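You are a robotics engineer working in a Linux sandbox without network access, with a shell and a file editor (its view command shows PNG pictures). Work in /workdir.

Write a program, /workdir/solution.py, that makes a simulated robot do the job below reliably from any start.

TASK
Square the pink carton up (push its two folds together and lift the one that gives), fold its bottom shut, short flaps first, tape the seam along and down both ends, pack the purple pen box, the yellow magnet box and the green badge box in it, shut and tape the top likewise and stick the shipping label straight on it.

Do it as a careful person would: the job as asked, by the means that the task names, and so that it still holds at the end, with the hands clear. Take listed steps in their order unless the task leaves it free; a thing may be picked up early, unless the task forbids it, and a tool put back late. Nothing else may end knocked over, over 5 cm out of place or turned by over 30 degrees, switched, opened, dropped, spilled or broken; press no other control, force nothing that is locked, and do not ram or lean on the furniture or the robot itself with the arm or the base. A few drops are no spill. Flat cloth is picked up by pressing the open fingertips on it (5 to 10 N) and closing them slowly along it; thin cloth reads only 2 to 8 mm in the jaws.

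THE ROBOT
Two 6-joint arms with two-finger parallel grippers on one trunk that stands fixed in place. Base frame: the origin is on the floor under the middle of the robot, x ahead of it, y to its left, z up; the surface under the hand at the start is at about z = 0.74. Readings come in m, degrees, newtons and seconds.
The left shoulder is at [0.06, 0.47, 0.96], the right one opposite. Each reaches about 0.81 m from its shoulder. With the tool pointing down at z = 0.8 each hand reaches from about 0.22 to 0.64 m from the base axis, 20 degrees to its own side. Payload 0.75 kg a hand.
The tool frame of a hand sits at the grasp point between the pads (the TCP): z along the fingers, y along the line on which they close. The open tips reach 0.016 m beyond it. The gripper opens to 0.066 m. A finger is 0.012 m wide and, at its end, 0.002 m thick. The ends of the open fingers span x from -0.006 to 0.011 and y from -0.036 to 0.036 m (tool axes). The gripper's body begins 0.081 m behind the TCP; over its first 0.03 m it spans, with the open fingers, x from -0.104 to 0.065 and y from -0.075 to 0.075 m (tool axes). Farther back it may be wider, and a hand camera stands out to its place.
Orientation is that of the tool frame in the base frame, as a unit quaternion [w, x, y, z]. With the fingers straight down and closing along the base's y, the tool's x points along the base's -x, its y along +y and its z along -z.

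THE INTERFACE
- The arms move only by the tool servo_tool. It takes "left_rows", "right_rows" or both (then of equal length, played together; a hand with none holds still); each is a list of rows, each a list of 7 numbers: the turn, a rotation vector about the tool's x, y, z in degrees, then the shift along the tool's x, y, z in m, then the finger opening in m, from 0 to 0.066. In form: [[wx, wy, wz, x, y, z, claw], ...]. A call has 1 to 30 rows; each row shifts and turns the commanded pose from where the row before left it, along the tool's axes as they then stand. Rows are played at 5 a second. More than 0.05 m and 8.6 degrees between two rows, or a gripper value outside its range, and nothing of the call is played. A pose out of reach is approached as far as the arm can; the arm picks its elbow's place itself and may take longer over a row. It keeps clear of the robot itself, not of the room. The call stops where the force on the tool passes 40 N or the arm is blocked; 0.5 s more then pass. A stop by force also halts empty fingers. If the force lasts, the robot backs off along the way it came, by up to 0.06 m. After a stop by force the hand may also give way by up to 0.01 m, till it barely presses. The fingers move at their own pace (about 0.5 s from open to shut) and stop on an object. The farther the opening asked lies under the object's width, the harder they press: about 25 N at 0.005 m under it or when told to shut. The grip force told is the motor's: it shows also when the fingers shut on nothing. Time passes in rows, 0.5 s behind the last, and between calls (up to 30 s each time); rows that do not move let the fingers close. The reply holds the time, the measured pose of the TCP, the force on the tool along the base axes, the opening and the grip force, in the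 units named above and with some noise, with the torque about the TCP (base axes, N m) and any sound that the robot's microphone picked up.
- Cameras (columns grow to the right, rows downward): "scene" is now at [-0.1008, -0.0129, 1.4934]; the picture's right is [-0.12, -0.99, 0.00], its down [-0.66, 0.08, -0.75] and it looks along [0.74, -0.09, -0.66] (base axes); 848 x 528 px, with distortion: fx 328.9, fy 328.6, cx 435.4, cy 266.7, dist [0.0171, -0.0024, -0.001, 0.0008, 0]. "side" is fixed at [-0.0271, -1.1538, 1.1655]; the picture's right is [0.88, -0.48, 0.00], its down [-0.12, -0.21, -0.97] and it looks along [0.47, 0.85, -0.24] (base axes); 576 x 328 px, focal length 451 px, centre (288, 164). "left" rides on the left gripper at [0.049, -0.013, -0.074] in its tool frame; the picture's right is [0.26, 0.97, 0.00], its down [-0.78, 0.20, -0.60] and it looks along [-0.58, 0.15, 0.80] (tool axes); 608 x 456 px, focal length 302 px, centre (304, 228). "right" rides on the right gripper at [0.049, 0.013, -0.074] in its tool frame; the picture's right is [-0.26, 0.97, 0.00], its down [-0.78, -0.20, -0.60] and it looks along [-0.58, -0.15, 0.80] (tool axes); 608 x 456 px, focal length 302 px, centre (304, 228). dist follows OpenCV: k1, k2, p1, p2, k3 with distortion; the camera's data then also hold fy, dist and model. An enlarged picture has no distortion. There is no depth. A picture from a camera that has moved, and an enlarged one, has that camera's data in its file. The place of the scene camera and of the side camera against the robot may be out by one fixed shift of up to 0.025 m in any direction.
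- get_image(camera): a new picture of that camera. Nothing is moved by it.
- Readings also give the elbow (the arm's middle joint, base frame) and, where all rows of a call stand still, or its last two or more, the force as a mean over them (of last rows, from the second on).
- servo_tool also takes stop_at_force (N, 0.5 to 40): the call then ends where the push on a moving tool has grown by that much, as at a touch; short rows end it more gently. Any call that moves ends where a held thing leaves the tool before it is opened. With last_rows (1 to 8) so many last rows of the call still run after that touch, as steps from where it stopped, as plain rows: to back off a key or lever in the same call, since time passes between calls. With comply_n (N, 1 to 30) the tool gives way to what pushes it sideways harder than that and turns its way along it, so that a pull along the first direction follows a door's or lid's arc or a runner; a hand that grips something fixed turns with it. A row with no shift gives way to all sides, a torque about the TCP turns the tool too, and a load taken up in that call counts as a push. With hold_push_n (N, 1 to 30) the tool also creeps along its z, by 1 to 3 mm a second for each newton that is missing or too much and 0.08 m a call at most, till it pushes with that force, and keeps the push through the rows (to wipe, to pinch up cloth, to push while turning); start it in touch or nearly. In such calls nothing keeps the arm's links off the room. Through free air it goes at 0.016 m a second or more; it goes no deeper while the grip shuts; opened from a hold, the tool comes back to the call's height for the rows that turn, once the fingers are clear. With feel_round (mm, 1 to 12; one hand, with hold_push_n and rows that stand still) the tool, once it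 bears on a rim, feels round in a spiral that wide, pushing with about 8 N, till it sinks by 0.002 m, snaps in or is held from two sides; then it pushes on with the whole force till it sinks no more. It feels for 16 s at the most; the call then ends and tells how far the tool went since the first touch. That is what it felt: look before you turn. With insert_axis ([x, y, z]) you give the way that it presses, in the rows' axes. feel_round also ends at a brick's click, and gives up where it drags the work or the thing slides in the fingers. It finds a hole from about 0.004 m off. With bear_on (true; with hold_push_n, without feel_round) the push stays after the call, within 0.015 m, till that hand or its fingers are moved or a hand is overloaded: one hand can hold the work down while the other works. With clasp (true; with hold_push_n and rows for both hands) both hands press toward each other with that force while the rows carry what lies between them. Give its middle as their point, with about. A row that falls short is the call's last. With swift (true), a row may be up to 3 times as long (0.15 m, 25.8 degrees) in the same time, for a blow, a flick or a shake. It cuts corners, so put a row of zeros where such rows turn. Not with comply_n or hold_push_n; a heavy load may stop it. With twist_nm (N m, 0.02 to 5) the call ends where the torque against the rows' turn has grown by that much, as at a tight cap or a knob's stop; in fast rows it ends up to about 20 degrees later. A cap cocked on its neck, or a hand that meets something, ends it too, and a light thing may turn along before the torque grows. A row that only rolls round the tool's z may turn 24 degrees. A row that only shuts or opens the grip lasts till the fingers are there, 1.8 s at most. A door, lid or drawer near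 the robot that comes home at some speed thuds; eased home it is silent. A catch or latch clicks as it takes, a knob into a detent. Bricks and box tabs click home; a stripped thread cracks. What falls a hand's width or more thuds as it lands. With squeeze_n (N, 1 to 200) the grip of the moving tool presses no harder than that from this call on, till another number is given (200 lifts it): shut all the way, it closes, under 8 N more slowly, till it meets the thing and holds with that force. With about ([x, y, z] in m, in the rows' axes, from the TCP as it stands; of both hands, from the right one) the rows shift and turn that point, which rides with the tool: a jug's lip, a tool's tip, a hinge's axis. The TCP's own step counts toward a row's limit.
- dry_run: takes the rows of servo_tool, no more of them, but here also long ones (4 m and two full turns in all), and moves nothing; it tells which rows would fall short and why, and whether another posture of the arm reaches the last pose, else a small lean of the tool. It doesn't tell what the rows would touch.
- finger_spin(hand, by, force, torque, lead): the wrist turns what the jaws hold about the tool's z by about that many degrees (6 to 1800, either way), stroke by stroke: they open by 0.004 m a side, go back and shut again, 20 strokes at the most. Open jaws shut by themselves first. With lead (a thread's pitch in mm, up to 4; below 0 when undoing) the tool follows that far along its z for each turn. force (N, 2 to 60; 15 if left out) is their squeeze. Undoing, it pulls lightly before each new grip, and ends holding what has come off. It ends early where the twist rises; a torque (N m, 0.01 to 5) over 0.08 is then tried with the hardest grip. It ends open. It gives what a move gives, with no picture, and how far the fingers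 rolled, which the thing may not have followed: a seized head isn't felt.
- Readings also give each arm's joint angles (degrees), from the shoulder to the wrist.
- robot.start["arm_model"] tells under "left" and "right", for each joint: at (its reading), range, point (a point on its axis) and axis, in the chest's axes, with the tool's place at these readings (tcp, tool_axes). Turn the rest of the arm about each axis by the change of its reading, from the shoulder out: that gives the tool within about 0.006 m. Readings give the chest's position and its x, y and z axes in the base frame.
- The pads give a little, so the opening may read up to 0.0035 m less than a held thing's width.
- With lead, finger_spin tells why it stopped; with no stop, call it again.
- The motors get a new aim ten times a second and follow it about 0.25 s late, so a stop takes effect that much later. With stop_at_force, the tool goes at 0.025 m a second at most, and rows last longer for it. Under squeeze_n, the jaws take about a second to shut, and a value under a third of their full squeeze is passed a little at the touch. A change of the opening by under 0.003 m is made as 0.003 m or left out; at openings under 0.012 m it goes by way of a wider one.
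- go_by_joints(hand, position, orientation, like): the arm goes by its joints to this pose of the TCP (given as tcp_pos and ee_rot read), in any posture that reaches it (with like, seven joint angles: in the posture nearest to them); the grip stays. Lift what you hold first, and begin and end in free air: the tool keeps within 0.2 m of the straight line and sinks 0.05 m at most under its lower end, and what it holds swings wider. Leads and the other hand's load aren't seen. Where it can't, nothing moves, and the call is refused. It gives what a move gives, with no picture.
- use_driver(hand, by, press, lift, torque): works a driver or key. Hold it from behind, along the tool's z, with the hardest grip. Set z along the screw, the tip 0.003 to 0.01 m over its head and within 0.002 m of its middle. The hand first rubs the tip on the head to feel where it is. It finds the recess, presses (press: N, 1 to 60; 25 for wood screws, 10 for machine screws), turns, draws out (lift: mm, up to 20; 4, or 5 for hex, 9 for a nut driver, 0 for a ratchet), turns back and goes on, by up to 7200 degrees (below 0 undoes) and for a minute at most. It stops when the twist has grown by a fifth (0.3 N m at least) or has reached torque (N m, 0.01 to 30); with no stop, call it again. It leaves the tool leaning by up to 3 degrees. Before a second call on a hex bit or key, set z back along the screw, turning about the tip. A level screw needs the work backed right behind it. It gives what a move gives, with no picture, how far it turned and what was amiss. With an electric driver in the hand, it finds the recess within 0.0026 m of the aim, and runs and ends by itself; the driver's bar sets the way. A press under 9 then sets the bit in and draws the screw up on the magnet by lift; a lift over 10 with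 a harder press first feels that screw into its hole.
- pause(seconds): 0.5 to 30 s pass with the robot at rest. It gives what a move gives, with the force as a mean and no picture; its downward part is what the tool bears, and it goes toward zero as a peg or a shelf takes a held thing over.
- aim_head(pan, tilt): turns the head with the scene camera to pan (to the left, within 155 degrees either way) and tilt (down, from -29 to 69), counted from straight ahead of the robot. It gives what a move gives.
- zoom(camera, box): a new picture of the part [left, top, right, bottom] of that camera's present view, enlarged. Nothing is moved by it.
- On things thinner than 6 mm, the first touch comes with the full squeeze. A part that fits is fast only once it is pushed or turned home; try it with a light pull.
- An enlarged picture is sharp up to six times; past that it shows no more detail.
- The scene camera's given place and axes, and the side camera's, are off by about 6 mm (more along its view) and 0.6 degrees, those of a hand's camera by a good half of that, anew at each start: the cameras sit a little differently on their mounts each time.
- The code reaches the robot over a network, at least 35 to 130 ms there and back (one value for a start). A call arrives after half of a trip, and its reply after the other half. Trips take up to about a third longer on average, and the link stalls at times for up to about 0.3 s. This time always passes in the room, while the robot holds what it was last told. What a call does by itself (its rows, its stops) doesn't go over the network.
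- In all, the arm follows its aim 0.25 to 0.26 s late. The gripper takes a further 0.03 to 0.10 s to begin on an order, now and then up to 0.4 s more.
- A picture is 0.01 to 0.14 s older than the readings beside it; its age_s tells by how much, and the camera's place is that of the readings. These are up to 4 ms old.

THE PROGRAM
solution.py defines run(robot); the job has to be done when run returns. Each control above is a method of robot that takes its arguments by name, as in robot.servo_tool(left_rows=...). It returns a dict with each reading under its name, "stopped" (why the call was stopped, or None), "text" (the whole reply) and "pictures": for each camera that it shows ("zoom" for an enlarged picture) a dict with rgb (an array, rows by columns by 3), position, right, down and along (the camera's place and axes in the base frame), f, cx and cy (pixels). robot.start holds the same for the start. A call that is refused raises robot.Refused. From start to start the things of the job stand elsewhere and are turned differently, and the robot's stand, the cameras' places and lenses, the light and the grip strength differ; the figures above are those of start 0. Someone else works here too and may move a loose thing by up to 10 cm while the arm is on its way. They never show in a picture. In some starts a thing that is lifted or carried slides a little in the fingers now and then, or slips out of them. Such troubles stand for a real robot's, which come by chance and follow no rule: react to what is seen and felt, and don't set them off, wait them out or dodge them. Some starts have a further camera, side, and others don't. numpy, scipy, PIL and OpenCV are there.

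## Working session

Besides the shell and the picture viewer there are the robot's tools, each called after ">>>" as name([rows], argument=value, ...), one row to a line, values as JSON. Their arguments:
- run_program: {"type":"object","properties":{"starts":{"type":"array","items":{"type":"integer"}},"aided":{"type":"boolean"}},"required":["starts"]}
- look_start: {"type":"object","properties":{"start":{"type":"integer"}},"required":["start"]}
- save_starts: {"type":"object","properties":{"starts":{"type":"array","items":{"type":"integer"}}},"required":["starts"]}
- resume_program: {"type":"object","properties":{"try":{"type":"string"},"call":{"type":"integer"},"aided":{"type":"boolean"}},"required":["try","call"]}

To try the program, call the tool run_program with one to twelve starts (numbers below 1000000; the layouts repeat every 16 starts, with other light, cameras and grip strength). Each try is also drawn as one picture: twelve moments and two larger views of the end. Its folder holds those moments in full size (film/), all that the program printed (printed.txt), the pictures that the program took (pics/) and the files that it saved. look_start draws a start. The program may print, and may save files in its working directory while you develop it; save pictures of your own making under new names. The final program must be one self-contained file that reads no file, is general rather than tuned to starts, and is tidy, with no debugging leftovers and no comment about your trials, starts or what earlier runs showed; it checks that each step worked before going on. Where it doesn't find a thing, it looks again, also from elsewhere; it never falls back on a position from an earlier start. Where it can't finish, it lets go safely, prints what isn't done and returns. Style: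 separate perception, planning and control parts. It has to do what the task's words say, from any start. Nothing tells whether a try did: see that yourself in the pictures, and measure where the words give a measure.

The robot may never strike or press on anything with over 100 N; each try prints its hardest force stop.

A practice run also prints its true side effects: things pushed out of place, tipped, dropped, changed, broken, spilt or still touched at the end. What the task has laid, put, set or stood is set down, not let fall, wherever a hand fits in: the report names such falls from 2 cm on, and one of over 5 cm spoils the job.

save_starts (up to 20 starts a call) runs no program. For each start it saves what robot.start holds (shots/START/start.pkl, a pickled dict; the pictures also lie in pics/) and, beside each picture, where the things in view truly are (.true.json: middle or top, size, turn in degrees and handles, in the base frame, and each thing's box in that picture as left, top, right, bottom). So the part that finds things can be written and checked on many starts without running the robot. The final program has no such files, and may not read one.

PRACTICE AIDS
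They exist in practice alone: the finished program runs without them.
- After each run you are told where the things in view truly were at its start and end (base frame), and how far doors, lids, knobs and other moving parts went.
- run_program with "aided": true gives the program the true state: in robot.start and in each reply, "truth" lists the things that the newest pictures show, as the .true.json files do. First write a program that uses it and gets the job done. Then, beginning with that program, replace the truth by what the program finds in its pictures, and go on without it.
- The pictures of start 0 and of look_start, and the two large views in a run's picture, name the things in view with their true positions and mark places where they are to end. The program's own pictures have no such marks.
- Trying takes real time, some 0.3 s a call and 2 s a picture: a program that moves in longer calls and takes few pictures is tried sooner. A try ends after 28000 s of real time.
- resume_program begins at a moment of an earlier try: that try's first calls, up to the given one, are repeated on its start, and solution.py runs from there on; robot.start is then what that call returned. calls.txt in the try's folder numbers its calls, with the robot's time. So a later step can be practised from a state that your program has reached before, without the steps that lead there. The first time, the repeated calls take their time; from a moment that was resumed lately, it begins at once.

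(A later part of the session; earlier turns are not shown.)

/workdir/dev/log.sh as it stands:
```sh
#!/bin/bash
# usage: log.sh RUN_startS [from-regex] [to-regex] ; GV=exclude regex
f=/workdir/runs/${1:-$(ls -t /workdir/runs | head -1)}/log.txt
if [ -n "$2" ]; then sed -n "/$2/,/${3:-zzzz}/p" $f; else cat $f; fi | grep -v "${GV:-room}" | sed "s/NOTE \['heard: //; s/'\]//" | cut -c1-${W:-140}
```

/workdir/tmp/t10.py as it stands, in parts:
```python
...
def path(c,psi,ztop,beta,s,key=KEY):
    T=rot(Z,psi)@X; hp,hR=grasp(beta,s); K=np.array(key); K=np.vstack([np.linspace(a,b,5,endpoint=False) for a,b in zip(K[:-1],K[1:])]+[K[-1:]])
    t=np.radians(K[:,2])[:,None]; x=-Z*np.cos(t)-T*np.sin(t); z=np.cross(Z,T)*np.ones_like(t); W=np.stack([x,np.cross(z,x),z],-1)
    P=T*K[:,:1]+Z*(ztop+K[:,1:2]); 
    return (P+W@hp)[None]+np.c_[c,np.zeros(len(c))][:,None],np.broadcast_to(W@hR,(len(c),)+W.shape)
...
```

```bash
cd /workdir; W=170 dev/log.sh 120_start42; ls runs/120_start42/pics | tail -6
```

```text
   gun misfit [0.16] [ 0.647 -0.54   0.769] [0. 0. 1.]
   gun misfit [0.17] [ 0.648 -0.539  0.769] [0. 0. 1.]
   gun gripped   R [ 444 -535  748] miss [ 0  1 -1] F [1 0 5] gap 22.4 call 227
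   roll (0.162,-0.014,-15.0) miss [-3  2  0] track [ 0 -5  0] F [-4 -3 -5] gap 22.0 21N call 230 true [162  -2 -13] tilt -15 roll -2 mv [-1 -4]
   held [ 1. -0.] 0.24
   roll (0.156,-0.014,-32.0) miss [-1  3  3] track [ 0 -5  0] F [-5 -3 -4] gap 22.0 21N call 233 true [157   1 -12] tilt -32 roll -2 mv [-1 -4]
   roll (0.136,-0.014,-33.0,-4.8,1.5) miss [ -9   4 -11] track [ 0 -5  0] F [ 9  3 -5] gap 23.6 22N call 236 true [137   9 -35] tilt -30 roll -2 mv [-1 -4]
   roll (0.162,-0.014,-15.0) miss [-4  3 -8] track [ 0 -5  0] F [ 3  3 -5] gap 21.7 21N call 238 true [164  12 -27] tilt -14 roll -4 mv [-1 -4]
   held [-0.  5.] 0.24
   roll (0.156,-0.014,-32.0) miss [ 1  0 -1] track [ 0 -5  0] F [-6 -3 -4] gap 21.7 21N call 241 true [159  -5 -21] tilt -31 roll -1 mv [-1 -4]
   roll (0.131,-0.009,-33.0,-4.8,1.5) miss [-11   7 -12] track [ 0 -5  0] F [ 6  1 -5] gap 24.3 22N call 244 true [137   4 -40] tilt -27 roll 1 mv [-1 -4]
   roll (0.162,-0.014,-15.0) miss [-5  2 -8] track [ 0 -5  0] F [ 5  3 -3] gap 21.7 21N call 246 true [163  10 -33] tilt -14 roll -3 mv [-1 -4]
   held [0. 4.] 0.25
   roll (0.156,-0.014,-32.0) miss [ 0 -2  1] track [ 0 -5  0] F [-5 -2 -5] gap 21.7 21N call 249 true [156  -6 -21] tilt -31 roll -1 mv [-1 -4]
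   NOTE rip
   roll (0.126,-0.004,-33.0,-4.8,1.5) miss [ -9   5 -11] track [ 0 -5  0] F [ 9  3 -5] gap 24.7 22N call 252 true [137   4 -41] tilt -25 roll -0 mv [-1 -4]
   roll (0.134,0.03,-5.0) miss [ 2  0 -9] track [ 0 -5  0] F [ 5  3 -3] gap 21.7 21N call 254 true [146   7   8] tilt -3 roll -4 mv [-1 -4]
   roll (0.11,0.028,9.606,-0.5,0.0,0.0) miss [-2  1 -6] track [0 0 0] F [ 4  2 -4] gap 21.7 20N call 256 true [118  16  12] tilt 11 roll -4 mv [-1 -4]
   held [0. 5.] 0.24
   NOTE rip
   roll (0.102,0.012,15.606,-0.5,6.0,0.0) miss [4 3 8] track [0 0 0] F [2 1 7] gap 21.7 21N call 259 true [114   0  11] tilt 18 roll -0 mv [-1 -3]
   bear ('right',) -9
   bear ('right',) 0
   NOTE rip
   roll (0.065,0.012,21.212,0.0,5.425) miss [ 8 -3 -1] track [1 0 9] F [3 2 3] gap 21.7 21N call 262 true [87 -5 10] tilt 24 roll 1 mv [-1 -3]
   bear ('right',) 1
   NOTE rip
   roll (0.03,0.012,26.429,0.0,5.425) miss [ 6 -3 -2] track [1 0 9] F [3 3 2] gap 21.7 21N call 264 true [50 -5 11] tilt 29 roll 1 mv [-1 -3]
   bear ('right',) 2
   bear ('right',) 0
   NOTE rip
   roll (-0.01,0.012,32.143,0.0,5.425) miss [ 6 -3  0] track [1 0 6] F [1 2 2] gap 21.7 21N call 269 true [ 8 -5 11] tilt 34 roll 0 mv [-1 -2]
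   bear ('right',) 0
   NOTE rip
   roll (-0.05,0.012,37.667,0.0,5.425) miss [ 5 -1  0] track [1 0 6] F [1 3 2] gap 21.7 21N call 271 true [-36  -3  10] tilt 39 roll 0 mv [-1 -2]
   bear ('right',) 0
   NOTE rip, rip
   roll (-0.09,0.012,43.0,0.0,5.425) miss [ 3  1 -3] track [1 0 6] F [1 1 1] gap 22.0 22N call 273 true [-74  -1  11] tilt 45 roll 0 mv [-1 -2]
   bear ('right',) 3
   bear ('right',) 1
   NOTE rip
   roll (-0.11,0.012,45.0,0.0,5.425) miss [ 4 -2 -5] track [1 0 3] F [ 2 -2  0] gap 22.4 22N call 276 true [-87  -1  10] tilt 49 roll 0 mv [-1 -1]
   roll (-0.122,0.012,45.0,0.0,5.425) miss [ 2 -1 -5] track [1 0 3] F [ 1 -2  0] gap 22.4 22N call 278 true [-102   -1   10] tilt 48 roll 0 mv [-1 -1]
   NOTE rip
   roll (-0.134,0.012,45.0,0.0,5.425) miss [ 1  0 -5] track [1 0 3] F [ 2 -3  0] gap 22.4 22N call 280 true [-114    0   11] tilt 48 roll 0 mv [-1 -2]
   roll (-0.146,0.012,45.0,0.0,5.425) miss [ -5  -4 -14] track [1 0 3] F [ 2 -1 -5] gap 22.8 22N call 282 true [-162   -4  -21] tilt 37 roll 1 mv [-1 -1]
   roll (-0.137,-0.032,66.0) miss [-3  4  0] track [-18   0   3] F [ 0  1 -2] gap 22.8 22N call 284 true [-146    5  -33] tilt 66 roll -0 mv [-1 -1]
   roll (-0.136,-0.032,67.0,3.3,1.4) miss [ 6  0 -2] track [-18   0   3] F [-2  0 -3] gap 23.2 22N call 287 true [-138    0  -38] tilt 66 roll 0 mv [-1 -1]
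   roll (-0.136,-0.032,67.0,3.3,1.4) miss [ 5  1 -2] track [-14   0   1] F [-3  0 -2] gap 23.6 22N call 289 true [-138   -4  -46] tilt 64 roll 0 mv [-1 -1]
   roll (-0.136,-0.032,67.0,3.3,1.4) miss [ 6  0 -2] track [-9  0 -1] F [-3  1 -3] gap 24.3 22N call 291 true [-137   -7  -54] tilt 62 roll 1 mv [-1 -1]
   roll (-0.136,-0.032,67.0,3.3,1.4) miss [ 5  0 -2] track [-4  0 -3] F [-4  1 -3] gap 24.7 22N call 293 true [-137   -8  -62] tilt 60 roll 1 mv [-1 -1]
   roll (-0.136,-0.032,67.0,3.3,1.4) miss [ 3  0 -3] track [ 0  0 -5] F [-4  1 -4] gap 25.1 22N call 295 true [-137   -9  -68] tilt 59 roll 1 mv [-1 -1]
   roll (-0.136,-0.032,67.0,3.3,1.4) miss [ 2  2 -2] track [ 5  0 -6] F [-5  1 -3] gap 25.5 22N call 297 true [-135   -8  -71] tilt 58 roll 1 mv [-1 -1]
   NOTE snap
   gun laid      R [ 434 -536  747] miss [ 0  1 -2] F [0 1 5] gap 22.0 call 306
TROUBLE exp the tape does not take on the near end
337_zoom.json
337_zoom.png
339_zoom.json
339_zoom.png
341_zoom.json
341_zoom.png
```

```bash
cd /workdir; cp solution.py tmp/exp_tape.py
cat > solution.py <<'F'
import sys; sys.path.insert(0,'/workdir/dev')
def run(robot):
    r=robot.servo_tool(left_rows=[[0]*7]*8,right_rows=[[0]*7]*8)
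    print('GRIP',r['left_finger_force'],r['right_finger_force'])
F
```

```text
(no output)
```

>>> run_program(starts=[42,48,49,50,51,52,53,54,55,56])

```text
start 42: the program ran to its end; ended at 3 s after 1 calls; force stops 0; side effects: none; picture: runs/121_start42/film.png
truly, at the start (base frame, m): pink carton middle [0.475, -0.117, 0.742], turned -93.0 degrees; purple pen box middle [0.463, 0.152, 0.755], turned -2.0 degrees; pink carton inside top [0.431, -0.114, 0.828], turned -93.0 degrees; yellow magnet box middle [0.415, 0.081, 0.756], turned -1.0 degrees; green badge box middle [0.445, 0.248, 0.758], turned -98.0 degrees; shipping label middle [0.624, 0.174, 0.815], turned -111.0 degrees; pink carton left bottom flap middle [0.387, -0.077, 0.749], turned to 0.0 degrees (shut 90.0, open 0.0); pink carton front bottom flap middle [0.382, -0.112, 0.742], turned to 0.0 degrees (shut 90.0, open 0.0); pink carton back bottom flap middle [0.373, -0.282, 0.752], turned to 0.0 degrees (shut 90.0, open 0.0); pink carton left wall middle [0.477, -0.082, 0.749], turned to 2.0 degrees (shut 90.0, open 0.0); pink carton right bottom flap middle [0.375, -0.317, 0.745], turned to -0.0 degrees (shut 90.0, open 0.0); pink carton back wall middle [0.467, -0.286, 0.752], turned to 178.0 degrees (shut 90.0, open 0.0); pink carton right wall middle [0.465, -0.322, 0.745], turned to 2.0 degrees (shut 90.0, open 0.0); pink carton left top flap middle [0.567, -0.086, 0.749], turned to 0.0 degrees (shut 90.0, open 0.0); pink carton front top flap middle [0.569, -0.121, 0.742], turned to 0.0 degrees (shut 90.0, open 0.0); pink carton back top flap middle [0.561, -0.291, 0.752], turned to 0.0 degrees (shut 90.0, open 0.0)
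truly, at the end (base frame, m): pink carton middle [0.475, -0.117, 0.742], turned -93.0 degrees; purple pen box middle [0.463, 0.152, 0.755], turned -2.0 degrees; pink carton inside top [0.431, -0.114, 0.828], turned -93.0 degrees; yellow magnet box middle [0.415, 0.081, 0.756], turned -1.0 degrees; green badge box middle [0.445, 0.248, 0.758], turned -98.0 degrees; shipping label middle [0.624, 0.174, 0.815], turned -111.0 degrees; pink carton left bottom flap middle [0.387, -0.077, 0.749], turned to 0.0 degrees (shut 90.0, open 0.0); pink carton front bottom flap middle [0.382, -0.112, 0.742], turned to 0.0 degrees (shut 90.0, open 0.0); pink carton back bottom flap middle [0.373, -0.282, 0.752], turned to 0.0 degrees (shut 90.0, open 0.0); pink carton left wall middle [0.477, -0.082, 0.749], turned to 2.0 degrees (shut 90.0, open 0.0); pink carton right bottom flap middle [0.375, -0.317, 0.745], turned to -0.0 degrees (shut 90.0, open 0.0); pink carton back wall middle [0.467, -0.286, 0.752], turned to 178.0 degrees (shut 90.0, open 0.0); pink carton right wall middle [0.465, -0.322, 0.745], turned to 2.0 degrees (shut 90.0, open 0.0); pink carton left top flap middle [0.567, -0.086, 0.749], turned to 0.0 degrees (shut 90.0, open 0.0); pink carton front top flap middle [0.569, -0.121, 0.742], turned to 0.0 degrees (shut 90.0, open 0.0); pink carton back top flap middle [0.561, -0.291, 0.752], turned to 0.0 degrees (shut 90.0, open 0.0)
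truly, parts that move: pink carton left bottom flap turns from 90 (shut) to 0 (open) degrees: 0 at the start, 0 to 0 on the way, 0 at the end; pink carton front bottom flap turns from 90 (shut) to 0 (open) degrees: 0 at the start, 0 to 0 on the way, 0 at the end; pink carton back bottom flap turns from 90 (shut) to 0 (open) degrees: 0 at the start, 0 to 0 on the way, 0 at the end; pink carton left wall turns from 90 (shut) to 0 (open) degrees: 2 at the start, 2 to 2 on the way, 2 at the end; pink carton right bottom flap turns from 90 (shut) to 0 (open) degrees: -0 at the start, -0 to -0 on the way, -0 at the end; pink carton back wall turns from 90 (shut) to 0 (open) degrees: 178 at the start, 178 to 178 on the way, 178 at the end; pink carton right wall turns from 90 (shut) to 0 (open) degrees: 2 at the start, 2 to 2 on the way, 2 at the end; pink carton left top flap turns from 90 (shut) to 0 (open) degrees: 0 at the start, 0 to 0 on the way, 0 at the end
GRIP 17.5 17.4

start 48: the program ran to its end; ended at 3 s after 1 calls; force stops 0; side effects: none; picture: runs/121_start48/film.png
truly, at the start (base frame, m): purple pen box middle [0.449, 0.227, 0.755], turned 104.0 degrees; pink carton inside top [0.44, -0.108, 0.828], turned -94.0 degrees; yellow magnet box middle [0.347, 0.117, 0.756], turned 147.0 degrees; green badge box middle [0.484, 0.087, 0.758], turned -165.0 degrees; shipping label middle [0.653, 0.113, 0.815], turned -112.0 degrees; pink carton front bottom flap middle [0.39, -0.104, 0.742], turned to 0.0 degrees (shut 90.0, open 0.0); pink carton left bottom flap middle [0.397, -0.069, 0.749], turned to 0.0 degrees (shut 90.0, open 0.0); pink carton back bottom flap middle [0.379, -0.274, 0.752], turned to 0.0 degrees (shut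 90.0, open 0.0); pink carton left wall middle [0.486, -0.076, 0.749], turned to 2.0 degrees (shut 90.0, open 0.0); pink carton back wall middle [0.473, -0.28, 0.752], turned to 178.0 degrees (shut 90.0, open 0.0); pink carton right bottom flap middle [0.38, -0.309, 0.745], turned to -0.0 degrees (shut 90.0, open 0.0); pink carton front top flap middle [0.578, -0.117, 0.742], turned to 0.0 degrees (shut 90.0, open 0.0); pink carton left top flap middle [0.576, -0.082, 0.749], turned to 0.0 degrees (shut 90.0, open 0.0); pink carton back top flap middle [0.566, -0.286, 0.752], turned to 0.0 degrees (shut 90.0, open 0.0); label feeder middle [0.677, 0.103, 0.777], turned -112.0 degrees; teal tape gun middle [0.494, -0.516, 0.769], turned 10.0 degrees
truly, at the end (base frame, m): purple pen box middle [0.449, 0.227, 0.755], turned 104.0 degrees; pink carton inside top [0.44, -0.108, 0.828], turned -94.0 degrees; yellow magnet box middle [0.347, 0.117, 0.756], turned 147.0 degrees; green badge box middle [0.484, 0.087, 0.758], turned -165.0 degrees; shipping label middle [0.653, 0.113, 0.815], turned -112.0 degrees; pink carton front bottom flap middle [0.39, -0.104, 0.742], turned to 0.0 degrees (shut 90.0, open 0.0); pink carton left bottom flap middle [0.397, -0.069, 0.749], turned to 0.0 degrees (shut 90.0, open 0.0); pink carton back bottom flap middle [0.379, -0.274, 0.752], turned to 0.0 degrees (shut 90.0, open 0.0); pink carton left wall middle [0.486, -0.076, 0.749], turned to 2.0 degrees (shut 90.0, open 0.0); pink carton back wall middle [0.473, -0.28, 0.752], turned to 178.0 degrees (shut 90.0, open 0.0); pink carton right bottom flap middle [0.38, -0.309, 0.745], turned to -0.0 degrees (shut 90.0, open 0.0); pink carton front top flap middle [0.578, -0.117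, 0.742], turned to 0.0 degrees (shut 90.0, open 0.0); pink carton left top flap middle [0.576, -0.082, 0.749], turned to 0.0 degrees (shut 90.0, open 0.0); pink carton back top flap middle [0.566, -0.286, 0.752], turned to 0.0 degrees (shut 90.0, open 0.0); label feeder middle [0.677, 0.103, 0.777], turned -112.0 degrees; teal tape gun middle [0.494, -0.516, 0.769], turned 10.0 degrees
truly, parts that move: pink carton front bottom flap turns from 90 (shut) to 0 (open) degrees: 0 at the start, 0 to 0 on the way, 0 at the end; pink carton left bottom flap turns from 90 (shut) to 0 (open) degrees: 0 at the start, 0 to 0 on the way, 0 at the end; pink carton back bottom flap turns from 90 (shut) to 0 (open) degrees: 0 at the start, 0 to 0 on the way, 0 at the end; pink carton left wall turns from 90 (shut) to 0 (open) degrees: 2 at the start, 2 to 2 on the way, 2 at the end; pink carton back wall turns from 90 (shut) to 0 (open) degrees: 178 at the start, 178 to 178 on the way, 178 at the end; pink carton right bottom flap turns from 90 (shut) to 0 (open) degrees: -0 at the start, -0 to -0 on the way, -0 at the end; pink carton front top flap turns from 90 (shut) to 0 (open) degrees: 0 at the start, 0 to 0 on the way, 0 at the end; pink carton left top flap turns from 90 (shut) to 0 (open) degrees: 0 at the start, 0 to 0 on the way, 0 at the end
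GRIP 25.4 25.6

start 49: the program ran to its end; ended at 2 s after 1 calls; force stops 0; side effects: none; picture: runs/121_start49/film.png
truly, at the start (base frame, m): pink carton middle [0.478, -0.124, 0.742], turned -86.0 degrees; purple pen box middle [0.491, 0.112, 0.755], turned 60.0 degrees; pink carton inside top [0.434, -0.128, 0.828], turned -86.0 degrees; yellow magnet box middle [0.359, 0.086, 0.756], turned -30.0 degrees; green badge box middle [0.531, 0.241, 0.758], turned -95.0 degrees; shipping label middle [0.6, 0.12, 0.815], turned -90.0 degrees; pink carton left bottom flap middle [0.386, -0.096, 0.749], turned to 0.0 degrees (shut 90.0, open 0.0); pink carton front bottom flap middle [0.384, -0.131, 0.742], turned to 0.0 degrees (shut 90.0, open 0.0); pink carton left wall middle [0.475, -0.089, 0.749], turned to 2.0 degrees (shut 90.0, open 0.0); pink carton back bottom flap middle [0.397, -0.301, 0.752], turned to 0.0 degrees (shut 90.0, open 0.0); pink carton right bottom flap middle [0.404, -0.336, 0.745], turned to -0.0 degrees (shut 90.0, open 0.0); pink carton back wall middle [0.491, -0.294, 0.752], turned to 178.0 degrees (shut 90.0, open 0.0); pink carton left top flap middle [0.565, -0.082, 0.749], turned to 0.0 degrees (shut 90.0, open 0.0); pink carton front top flap middle [0.572, -0.117, 0.742], turned to 0.0 degrees (shut 90.0, open 0.0); pink carton right wall middle [0.494, -0.329, 0.745], turned to 2.0 degrees (shut 90.0, open 0.0); label feeder middle [0.626, 0.12, 0.777], turned -90.0 degrees
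truly, at the end (base frame, m): pink carton middle [0.478, -0.124, 0.742], turned -86.0 degrees; purple pen box middle [0.491, 0.112, 0.755], turned 60.0 degrees; pink carton inside top [0.434, -0.128, 0.828], turned -86.0 degrees; yellow magnet box middle [0.359, 0.086, 0.756], turned -30.0 degrees; green badge box middle [0.531, 0.241, 0.758], turned -95.0 degrees; shipping label middle [0.6, 0.12, 0.815], turned -90.0 degrees; pink carton left bottom flap middle [0.386, -0.096, 0.749], turned to 0.0 degrees (shut 90.0, open 0.0); pink carton front bottom flap middle [0.384, -0.131, 0.742], turned to 0.0 degrees (shut 90.0, open 0.0); pink carton left wall middle [0.475, -0.089, 0.749], turned to 2.0 degrees (shut 90.0, open 0.0); pink carton back bottom flap middle [0.397, -0.301, 0.752], turned to 0.0 degrees (shut 90.0, open 0.0); pink carton right bottom flap middle [0.404, -0.336, 0.745], turned to -0.0 degrees (shut 90.0, open 0.0); pink carton back wall middle [0.491, -0.294, 0.752], turned to 178.0 degrees (shut 90.0, open 0.0); pink carton left top flap middle [0.565, -0.082, 0.749], turned to 0.0 degrees (shut 90.0, open 0.0); pink carton front top flap middle [0.572, -0.117, 0.742], turned to 0.0 degrees (shut 90.0, open 0.0); pink carton right wall middle [0.494, -0.329, 0.745], turned to 2.0 degrees (shut 90.0, open 0.0); label feeder middle [0.626, 0.12, 0.777], turned -90.0 degrees
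truly, parts that move: pink carton left bottom flap turns from 90 (shut) to 0 (open) degrees: 0 at the start, 0 to 0 on the way, 0 at the end; pink carton front bottom flap turns from 90 (shut) to 0 (open) degrees: 0 at the start, 0 to 0 on the way, 0 at the end; pink carton left wall turns from 90 (shut) to 0 (open) degrees: 2 at the start, 2 to 2 on the way, 2 at the end; pink carton back bottom flap turns from 90 (shut) to 0 (open) degrees: 0 at the start, 0 to 0 on the way, 0 at the end; pink carton right bottom flap turns from 90 (shut) to 0 (open) degrees: -0 at the start, -0 to -0 on the way, -0 at the end; pink carton back wall turns from 90 (shut) to 0 (open) degrees: 178 at the start, 178 to 178 on the way, 178 at the end; pink carton left top flap turns from 90 (shut) to 0 (open) degrees: 0 at the start, 0 to 0 on the way, 0 at the end; pink carton front top flap turns from 90 (shut) to 0 (open) degrees: 0 at the start, 0 to 0 on the way, 0 at the end
GRIP 25.5 25.9

start 50: the program ran to its end; ended at 3 s after 1 calls; force stops 0; side effects: none; picture: runs/121_start50/film.png
truly, at the start (base frame, m): pink carton middle [0.447, -0.128, 0.742], turned -69.0 degrees; purple pen box middle [0.521, 0.229, 0.755], turned 178.0 degrees; pink carton inside top [0.405, -0.144, 0.828], turned -69.0 degrees; yellow magnet box middle [0.361, 0.128, 0.756], turned 84.0 degrees; green badge box middle [0.489, 0.113, 0.758], turned -65.0 degrees; shipping label middle [0.627, 0.129, 0.815], turned -97.0 degrees; pink carton left bottom flap middle [0.35, -0.127, 0.749], turned to 0.0 degrees (shut 90.0, open 0.0); pink carton front bottom flap middle [0.359, -0.161, 0.742], turned to 0.0 degrees (shut 90.0, open 0.0); pink carton left wall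 middle [0.434, -0.095, 0.749], turned to 2.0 degrees (shut 90.0, open 0.0); pink carton left top flap middle [0.518, -0.063, 0.749], turned to 0.0 degrees (shut 90.0, open 0.0); pink carton back bottom flap middle [0.42, -0.32, 0.752], turned to 0.0 degrees (shut 90.0, open 0.0); pink carton front top flap middle [0.534, -0.094, 0.742], turned to 0.0 degrees (shut 90.0, open 0.0); label feeder middle [0.653, 0.126, 0.777], turned -97.0 degrees; pink carton right bottom flap middle [0.436, -0.352, 0.745], turned to -0.0 degrees (shut 90.0, open 0.0); pink carton back wall middle [0.507, -0.287, 0.752], turned to 178.0 degrees (shut 90.0, open 0.0); pink carton right wall middle [0.52, -0.32, 0.745], turned to 2.0 degrees (shut 90.0, open 0.0)
truly, at the end (base frame, m): pink carton middle [0.447, -0.128, 0.742], turned -69.0 degrees; purple pen box middle [0.521, 0.229, 0.755], turned 178.0 degrees; pink carton inside top [0.405, -0.144, 0.828], turned -69.0 degrees; yellow magnet box middle [0.361, 0.128, 0.756], turned 84.0 degrees; green badge box middle [0.489, 0.113, 0.758], turned -65.0 degrees; shipping label middle [0.627, 0.129, 0.815], turned -97.0 degrees; pink carton left bottom flap middle [0.35, -0.127, 0.749], turned to 0.0 degrees (shut 90.0, open 0.0); pink carton front bottom flap middle [0.359, -0.161, 0.742], turned to 0.0 degrees (shut 90.0, open 0.0); pink carton left wall middle [0.434, -0.095, 0.749], turned to 2.0 degrees (shut 90.0, open 0.0); pink carton left top flap middle [0.518, -0.063, 0.749], turned to 0.0 degrees (shut 90.0, open 0.0); pink carton back bottom flap middle [0.42, -0.32, 0.752], turned to 0.0 degrees (shut 90.0, open 0.0); pink carton front top flap middle [0.534, -0.094, 0.742], turned to 0.0 degrees (shut 90.0, open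 0.0); label feeder middle [0.653, 0.126, 0.777], turned -97.0 degrees; pink carton right bottom flap middle [0.436, -0.352, 0.745], turned to -0.0 degrees (shut 90.0, open 0.0); pink carton back wall middle [0.507, -0.287, 0.752], turned to 178.0 degrees (shut 90.0, open 0.0); pink carton right wall middle [0.52, -0.32, 0.745], turned to 2.0 degrees (shut 90.0, open 0.0)
truly, parts that move: pink carton left bottom flap turns from 90 (shut) to 0 (open) degrees: 0 at the start, 0 to 0 on the way, 0 at the end; pink carton front bottom flap turns from 90 (shut) to 0 (open) degrees: 0 at the start, 0 to 0 on the way, 0 at the end; pink carton left wall turns from 90 (shut) to 0 (open) degrees: 2 at the start, 2 to 2 on the way, 2 at the end; pink carton left top flap turns from 90 (shut) to 0 (open) degrees: 0 at the start, 0 to 0 on the way, 0 at the end; pink carton back bottom flap turns from 90 (shut) to 0 (open) degrees: 0 at the start, 0 to 0 on the way, 0 at the end; pink carton front top flap turns from 90 (shut) to 0 (open) degrees: 0 at the start, 0 to 0 on the way, 0 at the end; pink carton right bottom flap turns from 90 (shut) to 0 (open) degrees: -0 at the start, -0 to -0 on the way, -0 at the end; pink carton back wall turns from 90 (shut) to 0 (open) degrees: 178 at the start, 178 to 178 on the way, 178 at the end
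GRIP 21.5 22.5

start 51: the program ran to its end; ended at 3 s after 1 calls; force stops 0; side effects: none; picture: runs/121_start51/film.png
truly, at the start (base frame, m): purple pen box middle [0.416, 0.164, 0.755], turned -177.0 degrees; pink carton inside top [0.458, -0.13, 0.828], turned -87.0 degrees; yellow magnet box middle [0.366, 0.046, 0.756], turned -11.0 degrees; green badge box middle [0.477, 0.062, 0.758], turned -46.0 degrees; shipping label middle [0.653, 0.085, 0.815], turned -119.0 degrees; pink carton back bottom flap middle [0.417, -0.302, 0.752], turned to 0.0 degrees (shut 90.0, open 0.0); pink carton right bottom flap middle [0.423, -0.337, 0.745], turned to -0.0 degrees (shut 90.0, open 0.0); pink carton back wall middle [0.511, -0.297, 0.752], turned to 178.0 degrees (shut 90.0, open 0.0); pink carton front bottom flap middle [0.409, -0.132, 0.742], turned to 0.0 degrees (shut 90.0, open 0.0); pink carton left bottom flap middle [0.411, -0.097, 0.749], turned to 0.0 degrees (shut 90.0, open 0.0); pink carton right wall middle [0.513, -0.333, 0.745], turned to 2.0 degrees (shut 90.0, open 0.0); pink carton left wall middle [0.501, -0.093, 0.749], turned to 2.0 degrees (shut 90.0, open 0.0); pink carton back top flap middle [0.605, -0.293, 0.752], turned to 0.0 degrees (shut 90.0, open 0.0); pink carton front top flap middle [0.597, -0.123, 0.742], turned to 0.0 degrees (shut 90.0, open 0.0); pink carton left top flap middle [0.591, -0.088, 0.749], turned to 0.0 degrees (shut 90.0, open 0.0); teal tape gun middle [0.494, -0.516, 0.769], turned 10.0 degrees
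truly, at the end (base frame, m): purple pen box middle [0.416, 0.164, 0.755], turned -177.0 degrees; pink carton inside top [0.458, -0.13, 0.828], turned -87.0 degrees; yellow magnet box middle [0.366, 0.046, 0.756], turned -11.0 degrees; green badge box middle [0.477, 0.062, 0.758], turned -46.0 degrees; shipping label middle [0.653, 0.085, 0.815], turned -119.0 degrees; pink carton back bottom flap middle [0.417, -0.302, 0.752], turned to 0.0 degrees (shut 90.0, open 0.0); pink carton right bottom flap middle [0.423, -0.337, 0.745], turned to -0.0 degrees (shut 90.0, open 0.0); pink carton back wall middle [0.511, -0.297, 0.752], turned to 178.0 degrees (shut 90.0, open 0.0); pink carton front bottom flap middle [0.409, -0.132, 0.742], turned to 0.0 degrees (shut 90.0, open 0.0); pink carton left bottom flap middle [0.411, -0.097, 0.749], turned to 0.0 degrees (shut 90.0, open 0.0); pink carton right wall middle [0.513, -0.333, 0.745], turned to 2.0 degrees (shut 90.0, open 0.0); pink carton left wall middle [0.501, -0.093, 0.749], turned to 2.0 degrees (shut 90.0, open 0.0); pink carton back top flap middle [0.605, -0.293, 0.752], turned to 0.0 degrees (shut 90.0, open 0.0); pink carton front top flap middle [0.597, -0.123, 0.742], turned to 0.0 degrees (shut 90.0, open 0.0); pink carton left top flap middle [0.591, -0.088, 0.749], turned to 0.0 degrees (shut 90.0, open 0.0); teal tape gun middle [0.494, -0.516, 0.769], turned 10.0 degrees
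truly, parts that move: pink carton back bottom flap turns from 90 (shut) to 0 (open) degrees: 0 at the start, 0 to 0 on the way, 0 at the end; pink carton right bottom flap turns from 90 (shut) to 0 (open) degrees: -0 at the start, -0 to -0 on the way, -0 at the end; pink carton back wall turns from 90 (shut) to 0 (open) degrees: 178 at the start, 178 to 178 on the way, 178 at the end; pink carton front bottom flap turns from 90 (shut) to 0 (open) degrees: 0 at the start, 0 to 0 on the way, 0 at the end; pink carton left bottom flap turns from 90 (shut) to 0 (open) degrees: 0 at the start, 0 to 0 on the way, 0 at the end; pink carton right wall turns from 90 (shut) to 0 (open) degrees: 2 at the start, 2 to 2 on the way, 2 at the end; pink carton left wall turns from 90 (shut) to 0 (open) degrees: 2 at the start, 2 to 2 on the way, 2 at the end; pink carton back top flap turns from 90 (shut) to 0 (open) degrees: 0 at the start, 0 to 0 on the way, 0 at the end
GRIP 19.9 20.3

start 52: the program ran to its end; ended at 3 s after 1 calls; force stops 0; side effects: none; picture: runs/121_start52/film.png
truly, at the start (base frame, m): pink carton middle [0.41, -0.113, 0.742], turned -78.0 degrees; purple pen box middle [0.503, 0.227, 0.755], turned -177.0 degrees; pink carton inside top [0.366, -0.122, 0.828], turned -78.0 degrees; yellow magnet box middle [0.338, 0.079, 0.756], turned 107.0 degrees; green badge box middle [0.449, 0.088, 0.758], turned -108.0 degrees; shipping label middle [0.609, 0.097, 0.815], turned -92.0 degrees; pink carton left bottom flap middle [0.315, -0.097, 0.749], turned to 0.0 degrees (shut 90.0, open 0.0); pink carton front bottom flap middle [0.318, -0.132, 0.742], turned to 0.0 degrees (shut 90.0, open 0.0); pink carton left wall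 middle [0.403, -0.078, 0.749], turned to 2.0 degrees (shut 90.0, open 0.0); pink carton back bottom flap middle [0.352, -0.298, 0.752], turned to 0.0 degrees (shut 90.0, open 0.0); pink carton back wall middle [0.444, -0.279, 0.752], turned to 178.0 degrees (shut 90.0, open 0.0); pink carton left top flap middle [0.491, -0.06, 0.749], turned to 0.0 degrees (shut 90.0, open 0.0); pink carton right bottom flap middle [0.363, -0.332, 0.745], turned to -0.0 degrees (shut 90.0, open 0.0); pink carton front top flap middle [0.502, -0.094, 0.742], turned to 0.0 degrees (shut 90.0, open 0.0); pink carton right wall middle [0.451, -0.314, 0.745], turned to 2.0 degrees (shut 90.0, open 0.0); pink carton back top flap middle [0.536, -0.26, 0.752], turned to 0.0 degrees (shut 90.0, open 0.0)
truly, at the end (base frame, m): pink carton middle [0.41, -0.113, 0.742], turned -78.0 degrees; purple pen box middle [0.503, 0.227, 0.755], turned -177.0 degrees; pink carton inside top [0.366, -0.122, 0.828], turned -78.0 degrees; yellow magnet box middle [0.338, 0.079, 0.756], turned 107.0 degrees; green badge box middle [0.449, 0.088, 0.758], turned -108.0 degrees; shipping label middle [0.609, 0.097, 0.815], turned -92.0 degrees; pink carton left bottom flap middle [0.315, -0.097, 0.749], turned to 0.0 degrees (shut 90.0, open 0.0); pink carton front bottom flap middle [0.318, -0.132, 0.742], turned to 0.0 degrees (shut 90.0, open 0.0); pink carton left wall middle [0.403, -0.078, 0.749], turned to 2.0 degrees (shut 90.0, open 0.0); pink carton back bottom flap middle [0.352, -0.298, 0.752], turned to 0.0 degrees (shut 90.0, open 0.0); pink carton back wall middle [0.444, -0.279, 0.752], turned to 178.0 degrees (shut 90.0, open 0.0); pink carton left top flap middle [0.491, -0.06, 0.749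], turned to 0.0 degrees (shut 90.0, open 0.0); pink carton right bottom flap middle [0.363, -0.332, 0.745], turned to -0.0 degrees (shut 90.0, open 0.0); pink carton front top flap middle [0.502, -0.094, 0.742], turned to 0.0 degrees (shut 90.0, open 0.0); pink carton right wall middle [0.451, -0.314, 0.745], turned to 2.0 degrees (shut 90.0, open 0.0); pink carton back top flap middle [0.536, -0.26, 0.752], turned to 0.0 degrees (shut 90.0, open 0.0)
truly, parts that move: pink carton left bottom flap turns from 90 (shut) to 0 (open) degrees: 0 at the start, 0 to 0 on the way, 0 at the end; pink carton front bottom flap turns from 90 (shut) to 0 (open) degrees: 0 at the start, 0 to 0 on the way, 0 at the end; pink carton left wall turns from 90 (shut) to 0 (open) degrees: 2 at the start, 2 to 2 on the way, 2 at the end; pink carton back bottom flap turns from 90 (shut) to 0 (open) degrees: 0 at the start, 0 to 0 on the way, 0 at the end; pink carton back wall turns from 90 (shut) to 0 (open) degrees: 178 at the start, 178 to 178 on the way, 178 at the end; pink carton left top flap turns from 90 (shut) to 0 (open) degrees: 0 at the start, 0 to 0 on the way, 0 at the end; pink carton right bottom flap turns from 90 (shut) to 0 (open) degrees: -0 at the start, -0 to -0 on the way, -0 at the end; pink carton front top flap turns from 90 (shut) to 0 (open) degrees: 0 at the start, 0 to 0 on the way, 0 at the end
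GRIP 22.8 22.7

start 53: the program ran to its end; ended at 3 s after 1 calls; force stops 0; side effects: none; picture: runs/121_start53/film.png
truly, at the start (base frame, m): pink carton middle [0.401, -0.122, 0.742], turned -82.0 degrees; purple pen box middle [0.436, 0.176, 0.755], turned -10.0 degrees; pink carton inside top [0.357, -0.128, 0.828], turned -82.0 degrees; yellow magnet box middle [0.483, 0.081, 0.756], turned -35.0 degrees; green badge box middle [0.449, 0.291, 0.758], turned 64.0 degrees; shipping label middle [0.629, 0.096, 0.815], turned -72.0 degrees; pink carton left bottom flap middle [0.307, -0.1, 0.749], turned to 0.0 degrees (shut 90.0, open 0.0); pink carton front bottom flap middle [0.308, -0.135, 0.742], turned to 0.0 degrees (shut 90.0, open 0.0); pink carton left wall middle [0.396, -0.087, 0.749], turned to 2.0 degrees (shut 90.0, open 0.0); pink carton back bottom flap middle [0.332, -0.303, 0.752], turned to 0.0 degrees (shut 90.0, open 0.0); pink carton left top flap middle [0.485, -0.074, 0.749], turned to 0.0 degrees (shut 90.0, open 0.0); pink carton front top flap middle [0.494, -0.108, 0.742], turned to 0.0 degrees (shut 90.0, open 0.0); pink carton back wall middle [0.425, -0.29, 0.752], turned to 178.0 degrees (shut 90.0, open 0.0); pink carton right bottom flap middle [0.341, -0.337, 0.745], turned to -0.0 degrees (shut 90.0, open 0.0); pink carton right wall middle [0.43, -0.325, 0.745], turned to 2.0 degrees (shut 90.0, open 0.0); pink carton back top flap middle [0.518, -0.276, 0.752], turned to 0.0 degrees (shut 90.0, open 0.0)
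truly, at the end (base frame, m): pink carton middle [0.401, -0.122, 0.742], turned -82.0 degrees; purple pen box middle [0.436, 0.176, 0.755], turned -10.0 degrees; pink carton inside top [0.357, -0.128, 0.828], turned -82.0 degrees; yellow magnet box middle [0.483, 0.081, 0.756], turned -35.0 degrees; green badge box middle [0.449, 0.291, 0.758], turned 64.0 degrees; shipping label middle [0.629, 0.096, 0.815], turned -72.0 degrees; pink carton left bottom flap middle [0.307, -0.1, 0.749], turned to 0.0 degrees (shut 90.0, open 0.0); pink carton front bottom flap middle [0.308, -0.135, 0.742], turned to 0.0 degrees (shut 90.0, open 0.0); pink carton left wall middle [0.396, -0.087, 0.749], turned to 2.0 degrees (shut 90.0, open 0.0); pink carton back bottom flap middle [0.332, -0.303, 0.752], turned to 0.0 degrees (shut 90.0, open 0.0); pink carton left top flap middle [0.485, -0.074, 0.749], turned to 0.0 degrees (shut 90.0, open 0.0); pink carton front top flap middle [0.494, -0.108, 0.742], turned to 0.0 degrees (shut 90.0, open 0.0); pink carton back wall middle [0.425, -0.29, 0.752], turned to 178.0 degrees (shut 90.0, open 0.0); pink carton right bottom flap middle [0.341, -0.337, 0.745], turned to -0.0 degrees (shut 90.0, open 0.0); pink carton right wall middle [0.43, -0.325, 0.745], turned to 2.0 degrees (shut 90.0, open 0.0); pink carton back top flap middle [0.518, -0.276, 0.752], turned to 0.0 degrees (shut 90.0, open 0.0)
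truly, parts that move: pink carton left bottom flap turns from 90 (shut) to 0 (open) degrees: 0 at the start, 0 to 0 on the way, 0 at the end; pink carton front bottom flap turns from 90 (shut) to 0 (open) degrees: 0 at the start, 0 to 0 on the way, 0 at the end; pink carton left wall turns from 90 (shut) to 0 (open) degrees: 2 at the start, 2 to 2 on the way, 2 at the end; pink carton back bottom flap turns from 90 (shut) to 0 (open) degrees: 0 at the start, 0 to 0 on the way, 0 at the end; pink carton left top flap turns from 90 (shut) to 0 (open) degrees: 0 at the start, 0 to 0 on the way, 0 at the end; pink carton front top flap turns from 90 (shut) to 0 (open) degrees: 0 at the start, 0 to 0 on the way, 0 at the end; pink carton back wall turns from 90 (shut) to 0 (open) degrees: 178 at the start, 178 to 178 on the way, 178 at the end; pink carton right bottom flap turns from 90 (shut) to 0 (open) degrees: -0 at the start, -0 to -0 on the way, -0 at the end
GRIP 18.8 21.7

start 54: the program ran to its end; ended at 3 s after 1 calls; force stops 0; side effects: none; picture: runs/121_start54/film.png
truly, at the start (base frame, m): pink carton middle [0.434, -0.126, 0.742], turned -59.0 degrees; purple pen box middle [0.445, 0.174, 0.755], turned -1.0 degrees; pink carton inside top [0.396, -0.148, 0.828], turned -59.0 degrees; yellow magnet box middle [0.475, 0.267, 0.756], turned -1.0 degrees; green badge box middle [0.362, 0.057, 0.758], turned -71.0 degrees; shipping label middle [0.613, 0.137, 0.815], turned -75.0 degrees; pink carton left bottom flap middle [0.339, -0.141, 0.749], turned to 0.0 degrees (shut 90.0, open 0.0); pink carton front bottom flap middle [0.353, -0.174, 0.742], turned to 0.0 degrees (shut 90.0, open 0.0); pink carton left wall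 middle [0.416, -0.095, 0.749], turned to 2.0 degrees (shut 90.0, open 0.0); pink carton back bottom flap middle [0.44, -0.319, 0.752], turned to 0.0 degrees (shut 90.0, open 0.0); pink carton left top flap middle [0.493, -0.049, 0.749], turned to 0.0 degrees (shut 90.0, open 0.0); pink carton front top flap middle [0.514, -0.077, 0.742], turned to 0.0 degrees (shut 90.0, open 0.0); pink carton back wall middle [0.521, -0.271, 0.752], turned to 178.0 degrees (shut 90.0, open 0.0); pink carton right bottom flap middle [0.462, -0.348, 0.745], turned to -0.0 degrees (shut 90.0, open 0.0); label feeder middle [0.638, 0.144, 0.777], turned -75.0 degrees; pink carton back top flap middle [0.601, -0.223, 0.752], turned to 0.0 degrees (shut 90.0, open 0.0)
truly, at the end (base frame, m): pink carton middle [0.434, -0.126, 0.742], turned -59.0 degrees; purple pen box middle [0.445, 0.174, 0.755], turned -1.0 degrees; pink carton inside top [0.396, -0.148, 0.828], turned -59.0 degrees; yellow magnet box middle [0.475, 0.267, 0.756], turned -1.0 degrees; green badge box middle [0.362, 0.057, 0.758], turned -71.0 degrees; shipping label middle [0.613, 0.137, 0.815], turned -75.0 degrees; pink carton left bottom flap middle [0.339, -0.141, 0.749], turned to 0.0 degrees (shut 90.0, open 0.0); pink carton front bottom flap middle [0.353, -0.174, 0.742], turned to 0.0 degrees (shut 90.0, open 0.0); pink carton left wall middle [0.416, -0.095, 0.749], turned to 2.0 degrees (shut 90.0, open 0.0); pink carton back bottom flap middle [0.44, -0.319, 0.752], turned to 0.0 degrees (shut 90.0, open 0.0); pink carton left top flap middle [0.493, -0.049, 0.749], turned to 0.0 degrees (shut 90.0, open 0.0); pink carton front top flap middle [0.514, -0.077, 0.742], turned to 0.0 degrees (shut 90.0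, open 0.0); pink carton back wall middle [0.521, -0.271, 0.752], turned to 178.0 degrees (shut 90.0, open 0.0); pink carton right bottom flap middle [0.462, -0.348, 0.745], turned to -0.0 degrees (shut 90.0, open 0.0); label feeder middle [0.638, 0.144, 0.777], turned -75.0 degrees; pink carton back top flap middle [0.601, -0.223, 0.752], turned to 0.0 degrees (shut 90.0, open 0.0)
truly, parts that move: pink carton left bottom flap turns from 90 (shut) to 0 (open) degrees: 0 at the start, 0 to 0 on the way, 0 at the end; pink carton front bottom flap turns from 90 (shut) to 0 (open) degrees: 0 at the start, 0 to 0 on the way, 0 at the end; pink carton left wall turns from 90 (shut) to 0 (open) degrees: 2 at the start, 2 to 2 on the way, 2 at the end; pink carton back bottom flap turns from 90 (shut) to 0 (open) degrees: 0 at the start, 0 to 0 on the way, 0 at the end; pink carton left top flap turns from 90 (shut) to 0 (open) degrees: 0 at the start, 0 to 0 on the way, 0 at the end; pink carton front top flap turns from 90 (shut) to 0 (open) degrees: 0 at the start, 0 to 0 on the way, 0 at the end; pink carton back wall turns from 90 (shut) to 0 (open) degrees: 178 at the start, 178 to 178 on the way, 178 at the end; pink carton right bottom flap turns from 90 (shut) to 0 (open) degrees: -0 at the start, -0 to -0 on the way, -0 at the end
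GRIP 14.7 16.1

start 55: the program ran to its end; ended at 3 s after 1 calls; force stops 0; side effects: none; picture: runs/121_start55/film.png
truly, at the start (base frame, m): pink carton middle [0.409, -0.148, 0.742], turned -80.0 degrees; purple pen box middle [0.479, 0.257, 0.755], turned -38.0 degrees; pink carton inside top [0.365, -0.156, 0.828], turned -80.0 degrees; yellow magnet box middle [0.356, 0.043, 0.756], turned -151.0 degrees; green badge box middle [0.513, 0.071, 0.758], turned 86.0 degrees; shipping label middle [0.626, 0.142, 0.815], turned -78.0 degrees; pink carton left bottom flap middle [0.314, -0.13, 0.749], turned to 0.0 degrees (shut 90.0, open 0.0); pink carton front bottom flap middle [0.317, -0.165, 0.742], turned to 0.0 degrees (shut 90.0, open 0.0); pink carton left wall middle [0.403, -0.114, 0.749], turned to 2.0 degrees (shut 90.0, open 0.0); pink carton left top flap middle [0.491, -0.098, 0.749], turned to 0.0 degrees (shut 90.0, open 0.0); pink carton back bottom flap middle [0.347, -0.332, 0.752], turned to 0.0 degrees (shut 90.0, open 0.0); pink carton front top flap middle [0.501, -0.132, 0.742], turned to 0.0 degrees (shut 90.0, open 0.0); pink carton back wall middle [0.439, -0.315, 0.752], turned to 178.0 degrees (shut 90.0, open 0.0); pink carton right bottom flap middle [0.357, -0.366, 0.745], turned to -0.0 degrees (shut 90.0, open 0.0); pink carton right wall middle [0.446, -0.35, 0.745], turned to 2.0 degrees (shut 90.0, open 0.0); pink carton back top flap middle [0.532, -0.299, 0.752], turned to 0.0 degrees (shut 90.0, open 0.0)
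truly, at the end (base frame, m): pink carton middle [0.409, -0.148, 0.742], turned -80.0 degrees; purple pen box middle [0.479, 0.257, 0.755], turned -38.0 degrees; pink carton inside top [0.365, -0.156, 0.828], turned -80.0 degrees; yellow magnet box middle [0.356, 0.043, 0.756], turned -151.0 degrees; green badge box middle [0.513, 0.071, 0.758], turned 86.0 degrees; shipping label middle [0.626, 0.142, 0.815], turned -78.0 degrees; pink carton left bottom flap middle [0.314, -0.13, 0.749], turned to 0.0 degrees (shut 90.0, open 0.0); pink carton front bottom flap middle [0.317, -0.165, 0.742], turned to 0.0 degrees (shut 90.0, open 0.0); pink carton left wall middle [0.403, -0.114, 0.749], turned to 2.0 degrees (shut 90.0, open 0.0); pink carton left top flap middle [0.491, -0.098, 0.749], turned to 0.0 degrees (shut 90.0, open 0.0); pink carton back bottom flap middle [0.347, -0.332, 0.752], turned to 0.0 degrees (shut 90.0, open 0.0); pink carton front top flap middle [0.501, -0.132, 0.742], turned to 0.0 degrees (shut 90.0, open 0.0); pink carton back wall middle [0.439, -0.315, 0.752], turned to 178.0 degrees (shut 90.0, open 0.0); pink carton right bottom flap middle [0.357, -0.366, 0.745], turned to -0.0 degrees (shut 90.0, open 0.0); pink carton right wall middle [0.446, -0.35, 0.745], turned to 2.0 degrees (shut 90.0, open 0.0); pink carton back top flap middle [0.532, -0.299, 0.752], turned to 0.0 degrees (shut 90.0, open 0.0)
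truly, parts that move: pink carton left bottom flap turns from 90 (shut) to 0 (open) degrees: 0 at the start, 0 to 0 on the way, 0 at the end; pink carton front bottom flap turns from 90 (shut) to 0 (open) degrees: 0 at the start, 0 to 0 on the way, 0 at the end; pink carton left wall turns from 90 (shut) to 0 (open) degrees: 2 at the start, 2 to 2 on the way, 2 at the end; pink carton left top flap turns from 90 (shut) to 0 (open) degrees: 0 at the start, 0 to 0 on the way, 0 at the end; pink carton back bottom flap turns from 90 (shut) to 0 (open) degrees: 0 at the start, 0 to 0 on the way, 0 at the end; pink carton front top flap turns from 90 (shut) to 0 (open) degrees: 0 at the start, 0 to 0 on the way, 0 at the end; pink carton back wall turns from 90 (shut) to 0 (open) degrees: 178 at the start, 178 to 178 on the way, 178 at the end; pink carton right bottom flap turns from 90 (shut) to 0 (open) degrees: -0 at the start, -0 to -0 on the way, -0 at the end
GRIP 26.3 24.7

start 56: the program ran to its end; ended at 3 s after 1 calls; force stops 0; side effects: none; picture: runs/121_start56/film.png
truly, at the start (base frame, m): pink carton middle [0.447, -0.132, 0.742], turned -60.0 degrees; purple pen box middle [0.394, 0.109, 0.755], turned -106.0 degrees; pink carton inside top [0.408, -0.154, 0.828], turned -60.0 degrees; yellow magnet box middle [0.588, 0.238, 0.756], turned 145.0 degrees; green badge box middle [0.549, 0.103, 0.758], turned 163.0 degrees; shipping label middle [0.643, 0.091, 0.815], turned -87.0 degrees; pink carton front bottom flap middle [0.366, -0.179, 0.742], turned to 0.0 degrees (shut 90.0, open 0.0); pink carton left bottom flap middle [0.351, -0.146, 0.749], turned to 0.0 degrees (shut 90.0, open 0.0); pink carton left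 wall middle [0.429, -0.101, 0.749], turned to 2.0 degrees (shut 90.0, open 0.0); pink carton back bottom flap middle [0.451, -0.326, 0.752], turned to 0.0 degrees (shut 90.0, open 0.0); pink carton back wall middle [0.532, -0.278, 0.752], turned to 178.0 degrees (shut 90.0, open 0.0); pink carton right bottom flap middle [0.472, -0.354, 0.745], turned to -0.0 degrees (shut 90.0, open 0.0); pink carton left top flap middle [0.507, -0.056, 0.749], turned to 0.0 degrees (shut 90.0, open 0.0); pink carton front top flap middle [0.528, -0.084, 0.742], turned to 0.0 degrees (shut 90.0, open 0.0); pink carton back top flap middle [0.613, -0.231, 0.752], turned to 0.0 degrees (shut 90.0, open 0.0); teal tape gun middle [0.494, -0.516, 0.769], turned 10.0 degrees
truly, at the end (base frame, m): pink carton middle [0.447, -0.132, 0.742], turned -60.0 degrees; purple pen box middle [0.394, 0.109, 0.755], turned -106.0 degrees; pink carton inside top [0.408, -0.154, 0.828], turned -60.0 degrees; yellow magnet box middle [0.588, 0.238, 0.756], turned 145.0 degrees; green badge box middle [0.549, 0.103, 0.758], turned 163.0 degrees; shipping label middle [0.643, 0.091, 0.815], turned -87.0 degrees; pink carton front bottom flap middle [0.366, -0.179, 0.742], turned to 0.0 degrees (shut 90.0, open 0.0); pink carton left bottom flap middle [0.351, -0.146, 0.749], turned to 0.0 degrees (shut 90.0, open 0.0); pink carton left wall middle [0.429, -0.101, 0.749], turned to 2.0 degrees (shut 90.0, open 0.0); pink carton back bottom flap middle [0.451, -0.326, 0.752], turned to 0.0 degrees (shut 90.0, open 0.0); pink carton back wall middle [0.532, -0.278, 0.752], turned to 178.0 degrees (shut 90.0, open 0.0); pink carton right bottom flap middle [0.472, -0.354, 0.745], turned to -0.0 degrees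 (shut 90.0, open 0.0); pink carton left top flap middle [0.507, -0.056, 0.749], turned to 0.0 degrees (shut 90.0, open 0.0); pink carton front top flap middle [0.528, -0.084, 0.742], turned to 0.0 degrees (shut 90.0, open 0.0); pink carton back top flap middle [0.613, -0.231, 0.752], turned to 0.0 degrees (shut 90.0, open 0.0); teal tape gun middle [0.494, -0.516, 0.769], turned 10.0 degrees
truly, parts that move: pink carton front bottom flap turns from 90 (shut) to 0 (open) degrees: 0 at the start, 0 to 0 on the way, 0 at the end; pink carton left bottom flap turns from 90 (shut) to 0 (open) degrees: 0 at the start, 0 to 0 on the way, 0 at the end; pink carton left wall turns from 90 (shut) to 0 (open) degrees: 2 at the start, 2 to 2 on the way, 2 at the end; pink carton back bottom flap turns from 90 (shut) to 0 (open) degrees: 0 at the start, 0 to 0 on the way, 0 at the end; pink carton back wall turns from 90 (shut) to 0 (open) degrees: 178 at the start, 178 to 178 on the way, 178 at the end; pink carton right bottom flap turns from 90 (shut) to 0 (open) degrees: -0 at the start, -0 to -0 on the way, -0 at the end; pink carton left top flap turns from 90 (shut) to 0 (open) degrees: 0 at the start, 0 to 0 on the way, 0 at the end; pink carton front top flap turns from 90 (shut) to 0 (open) degrees: 0 at the start, 0 to 0 on the way, 0 at the end
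GRIP 24.7 23.7
```

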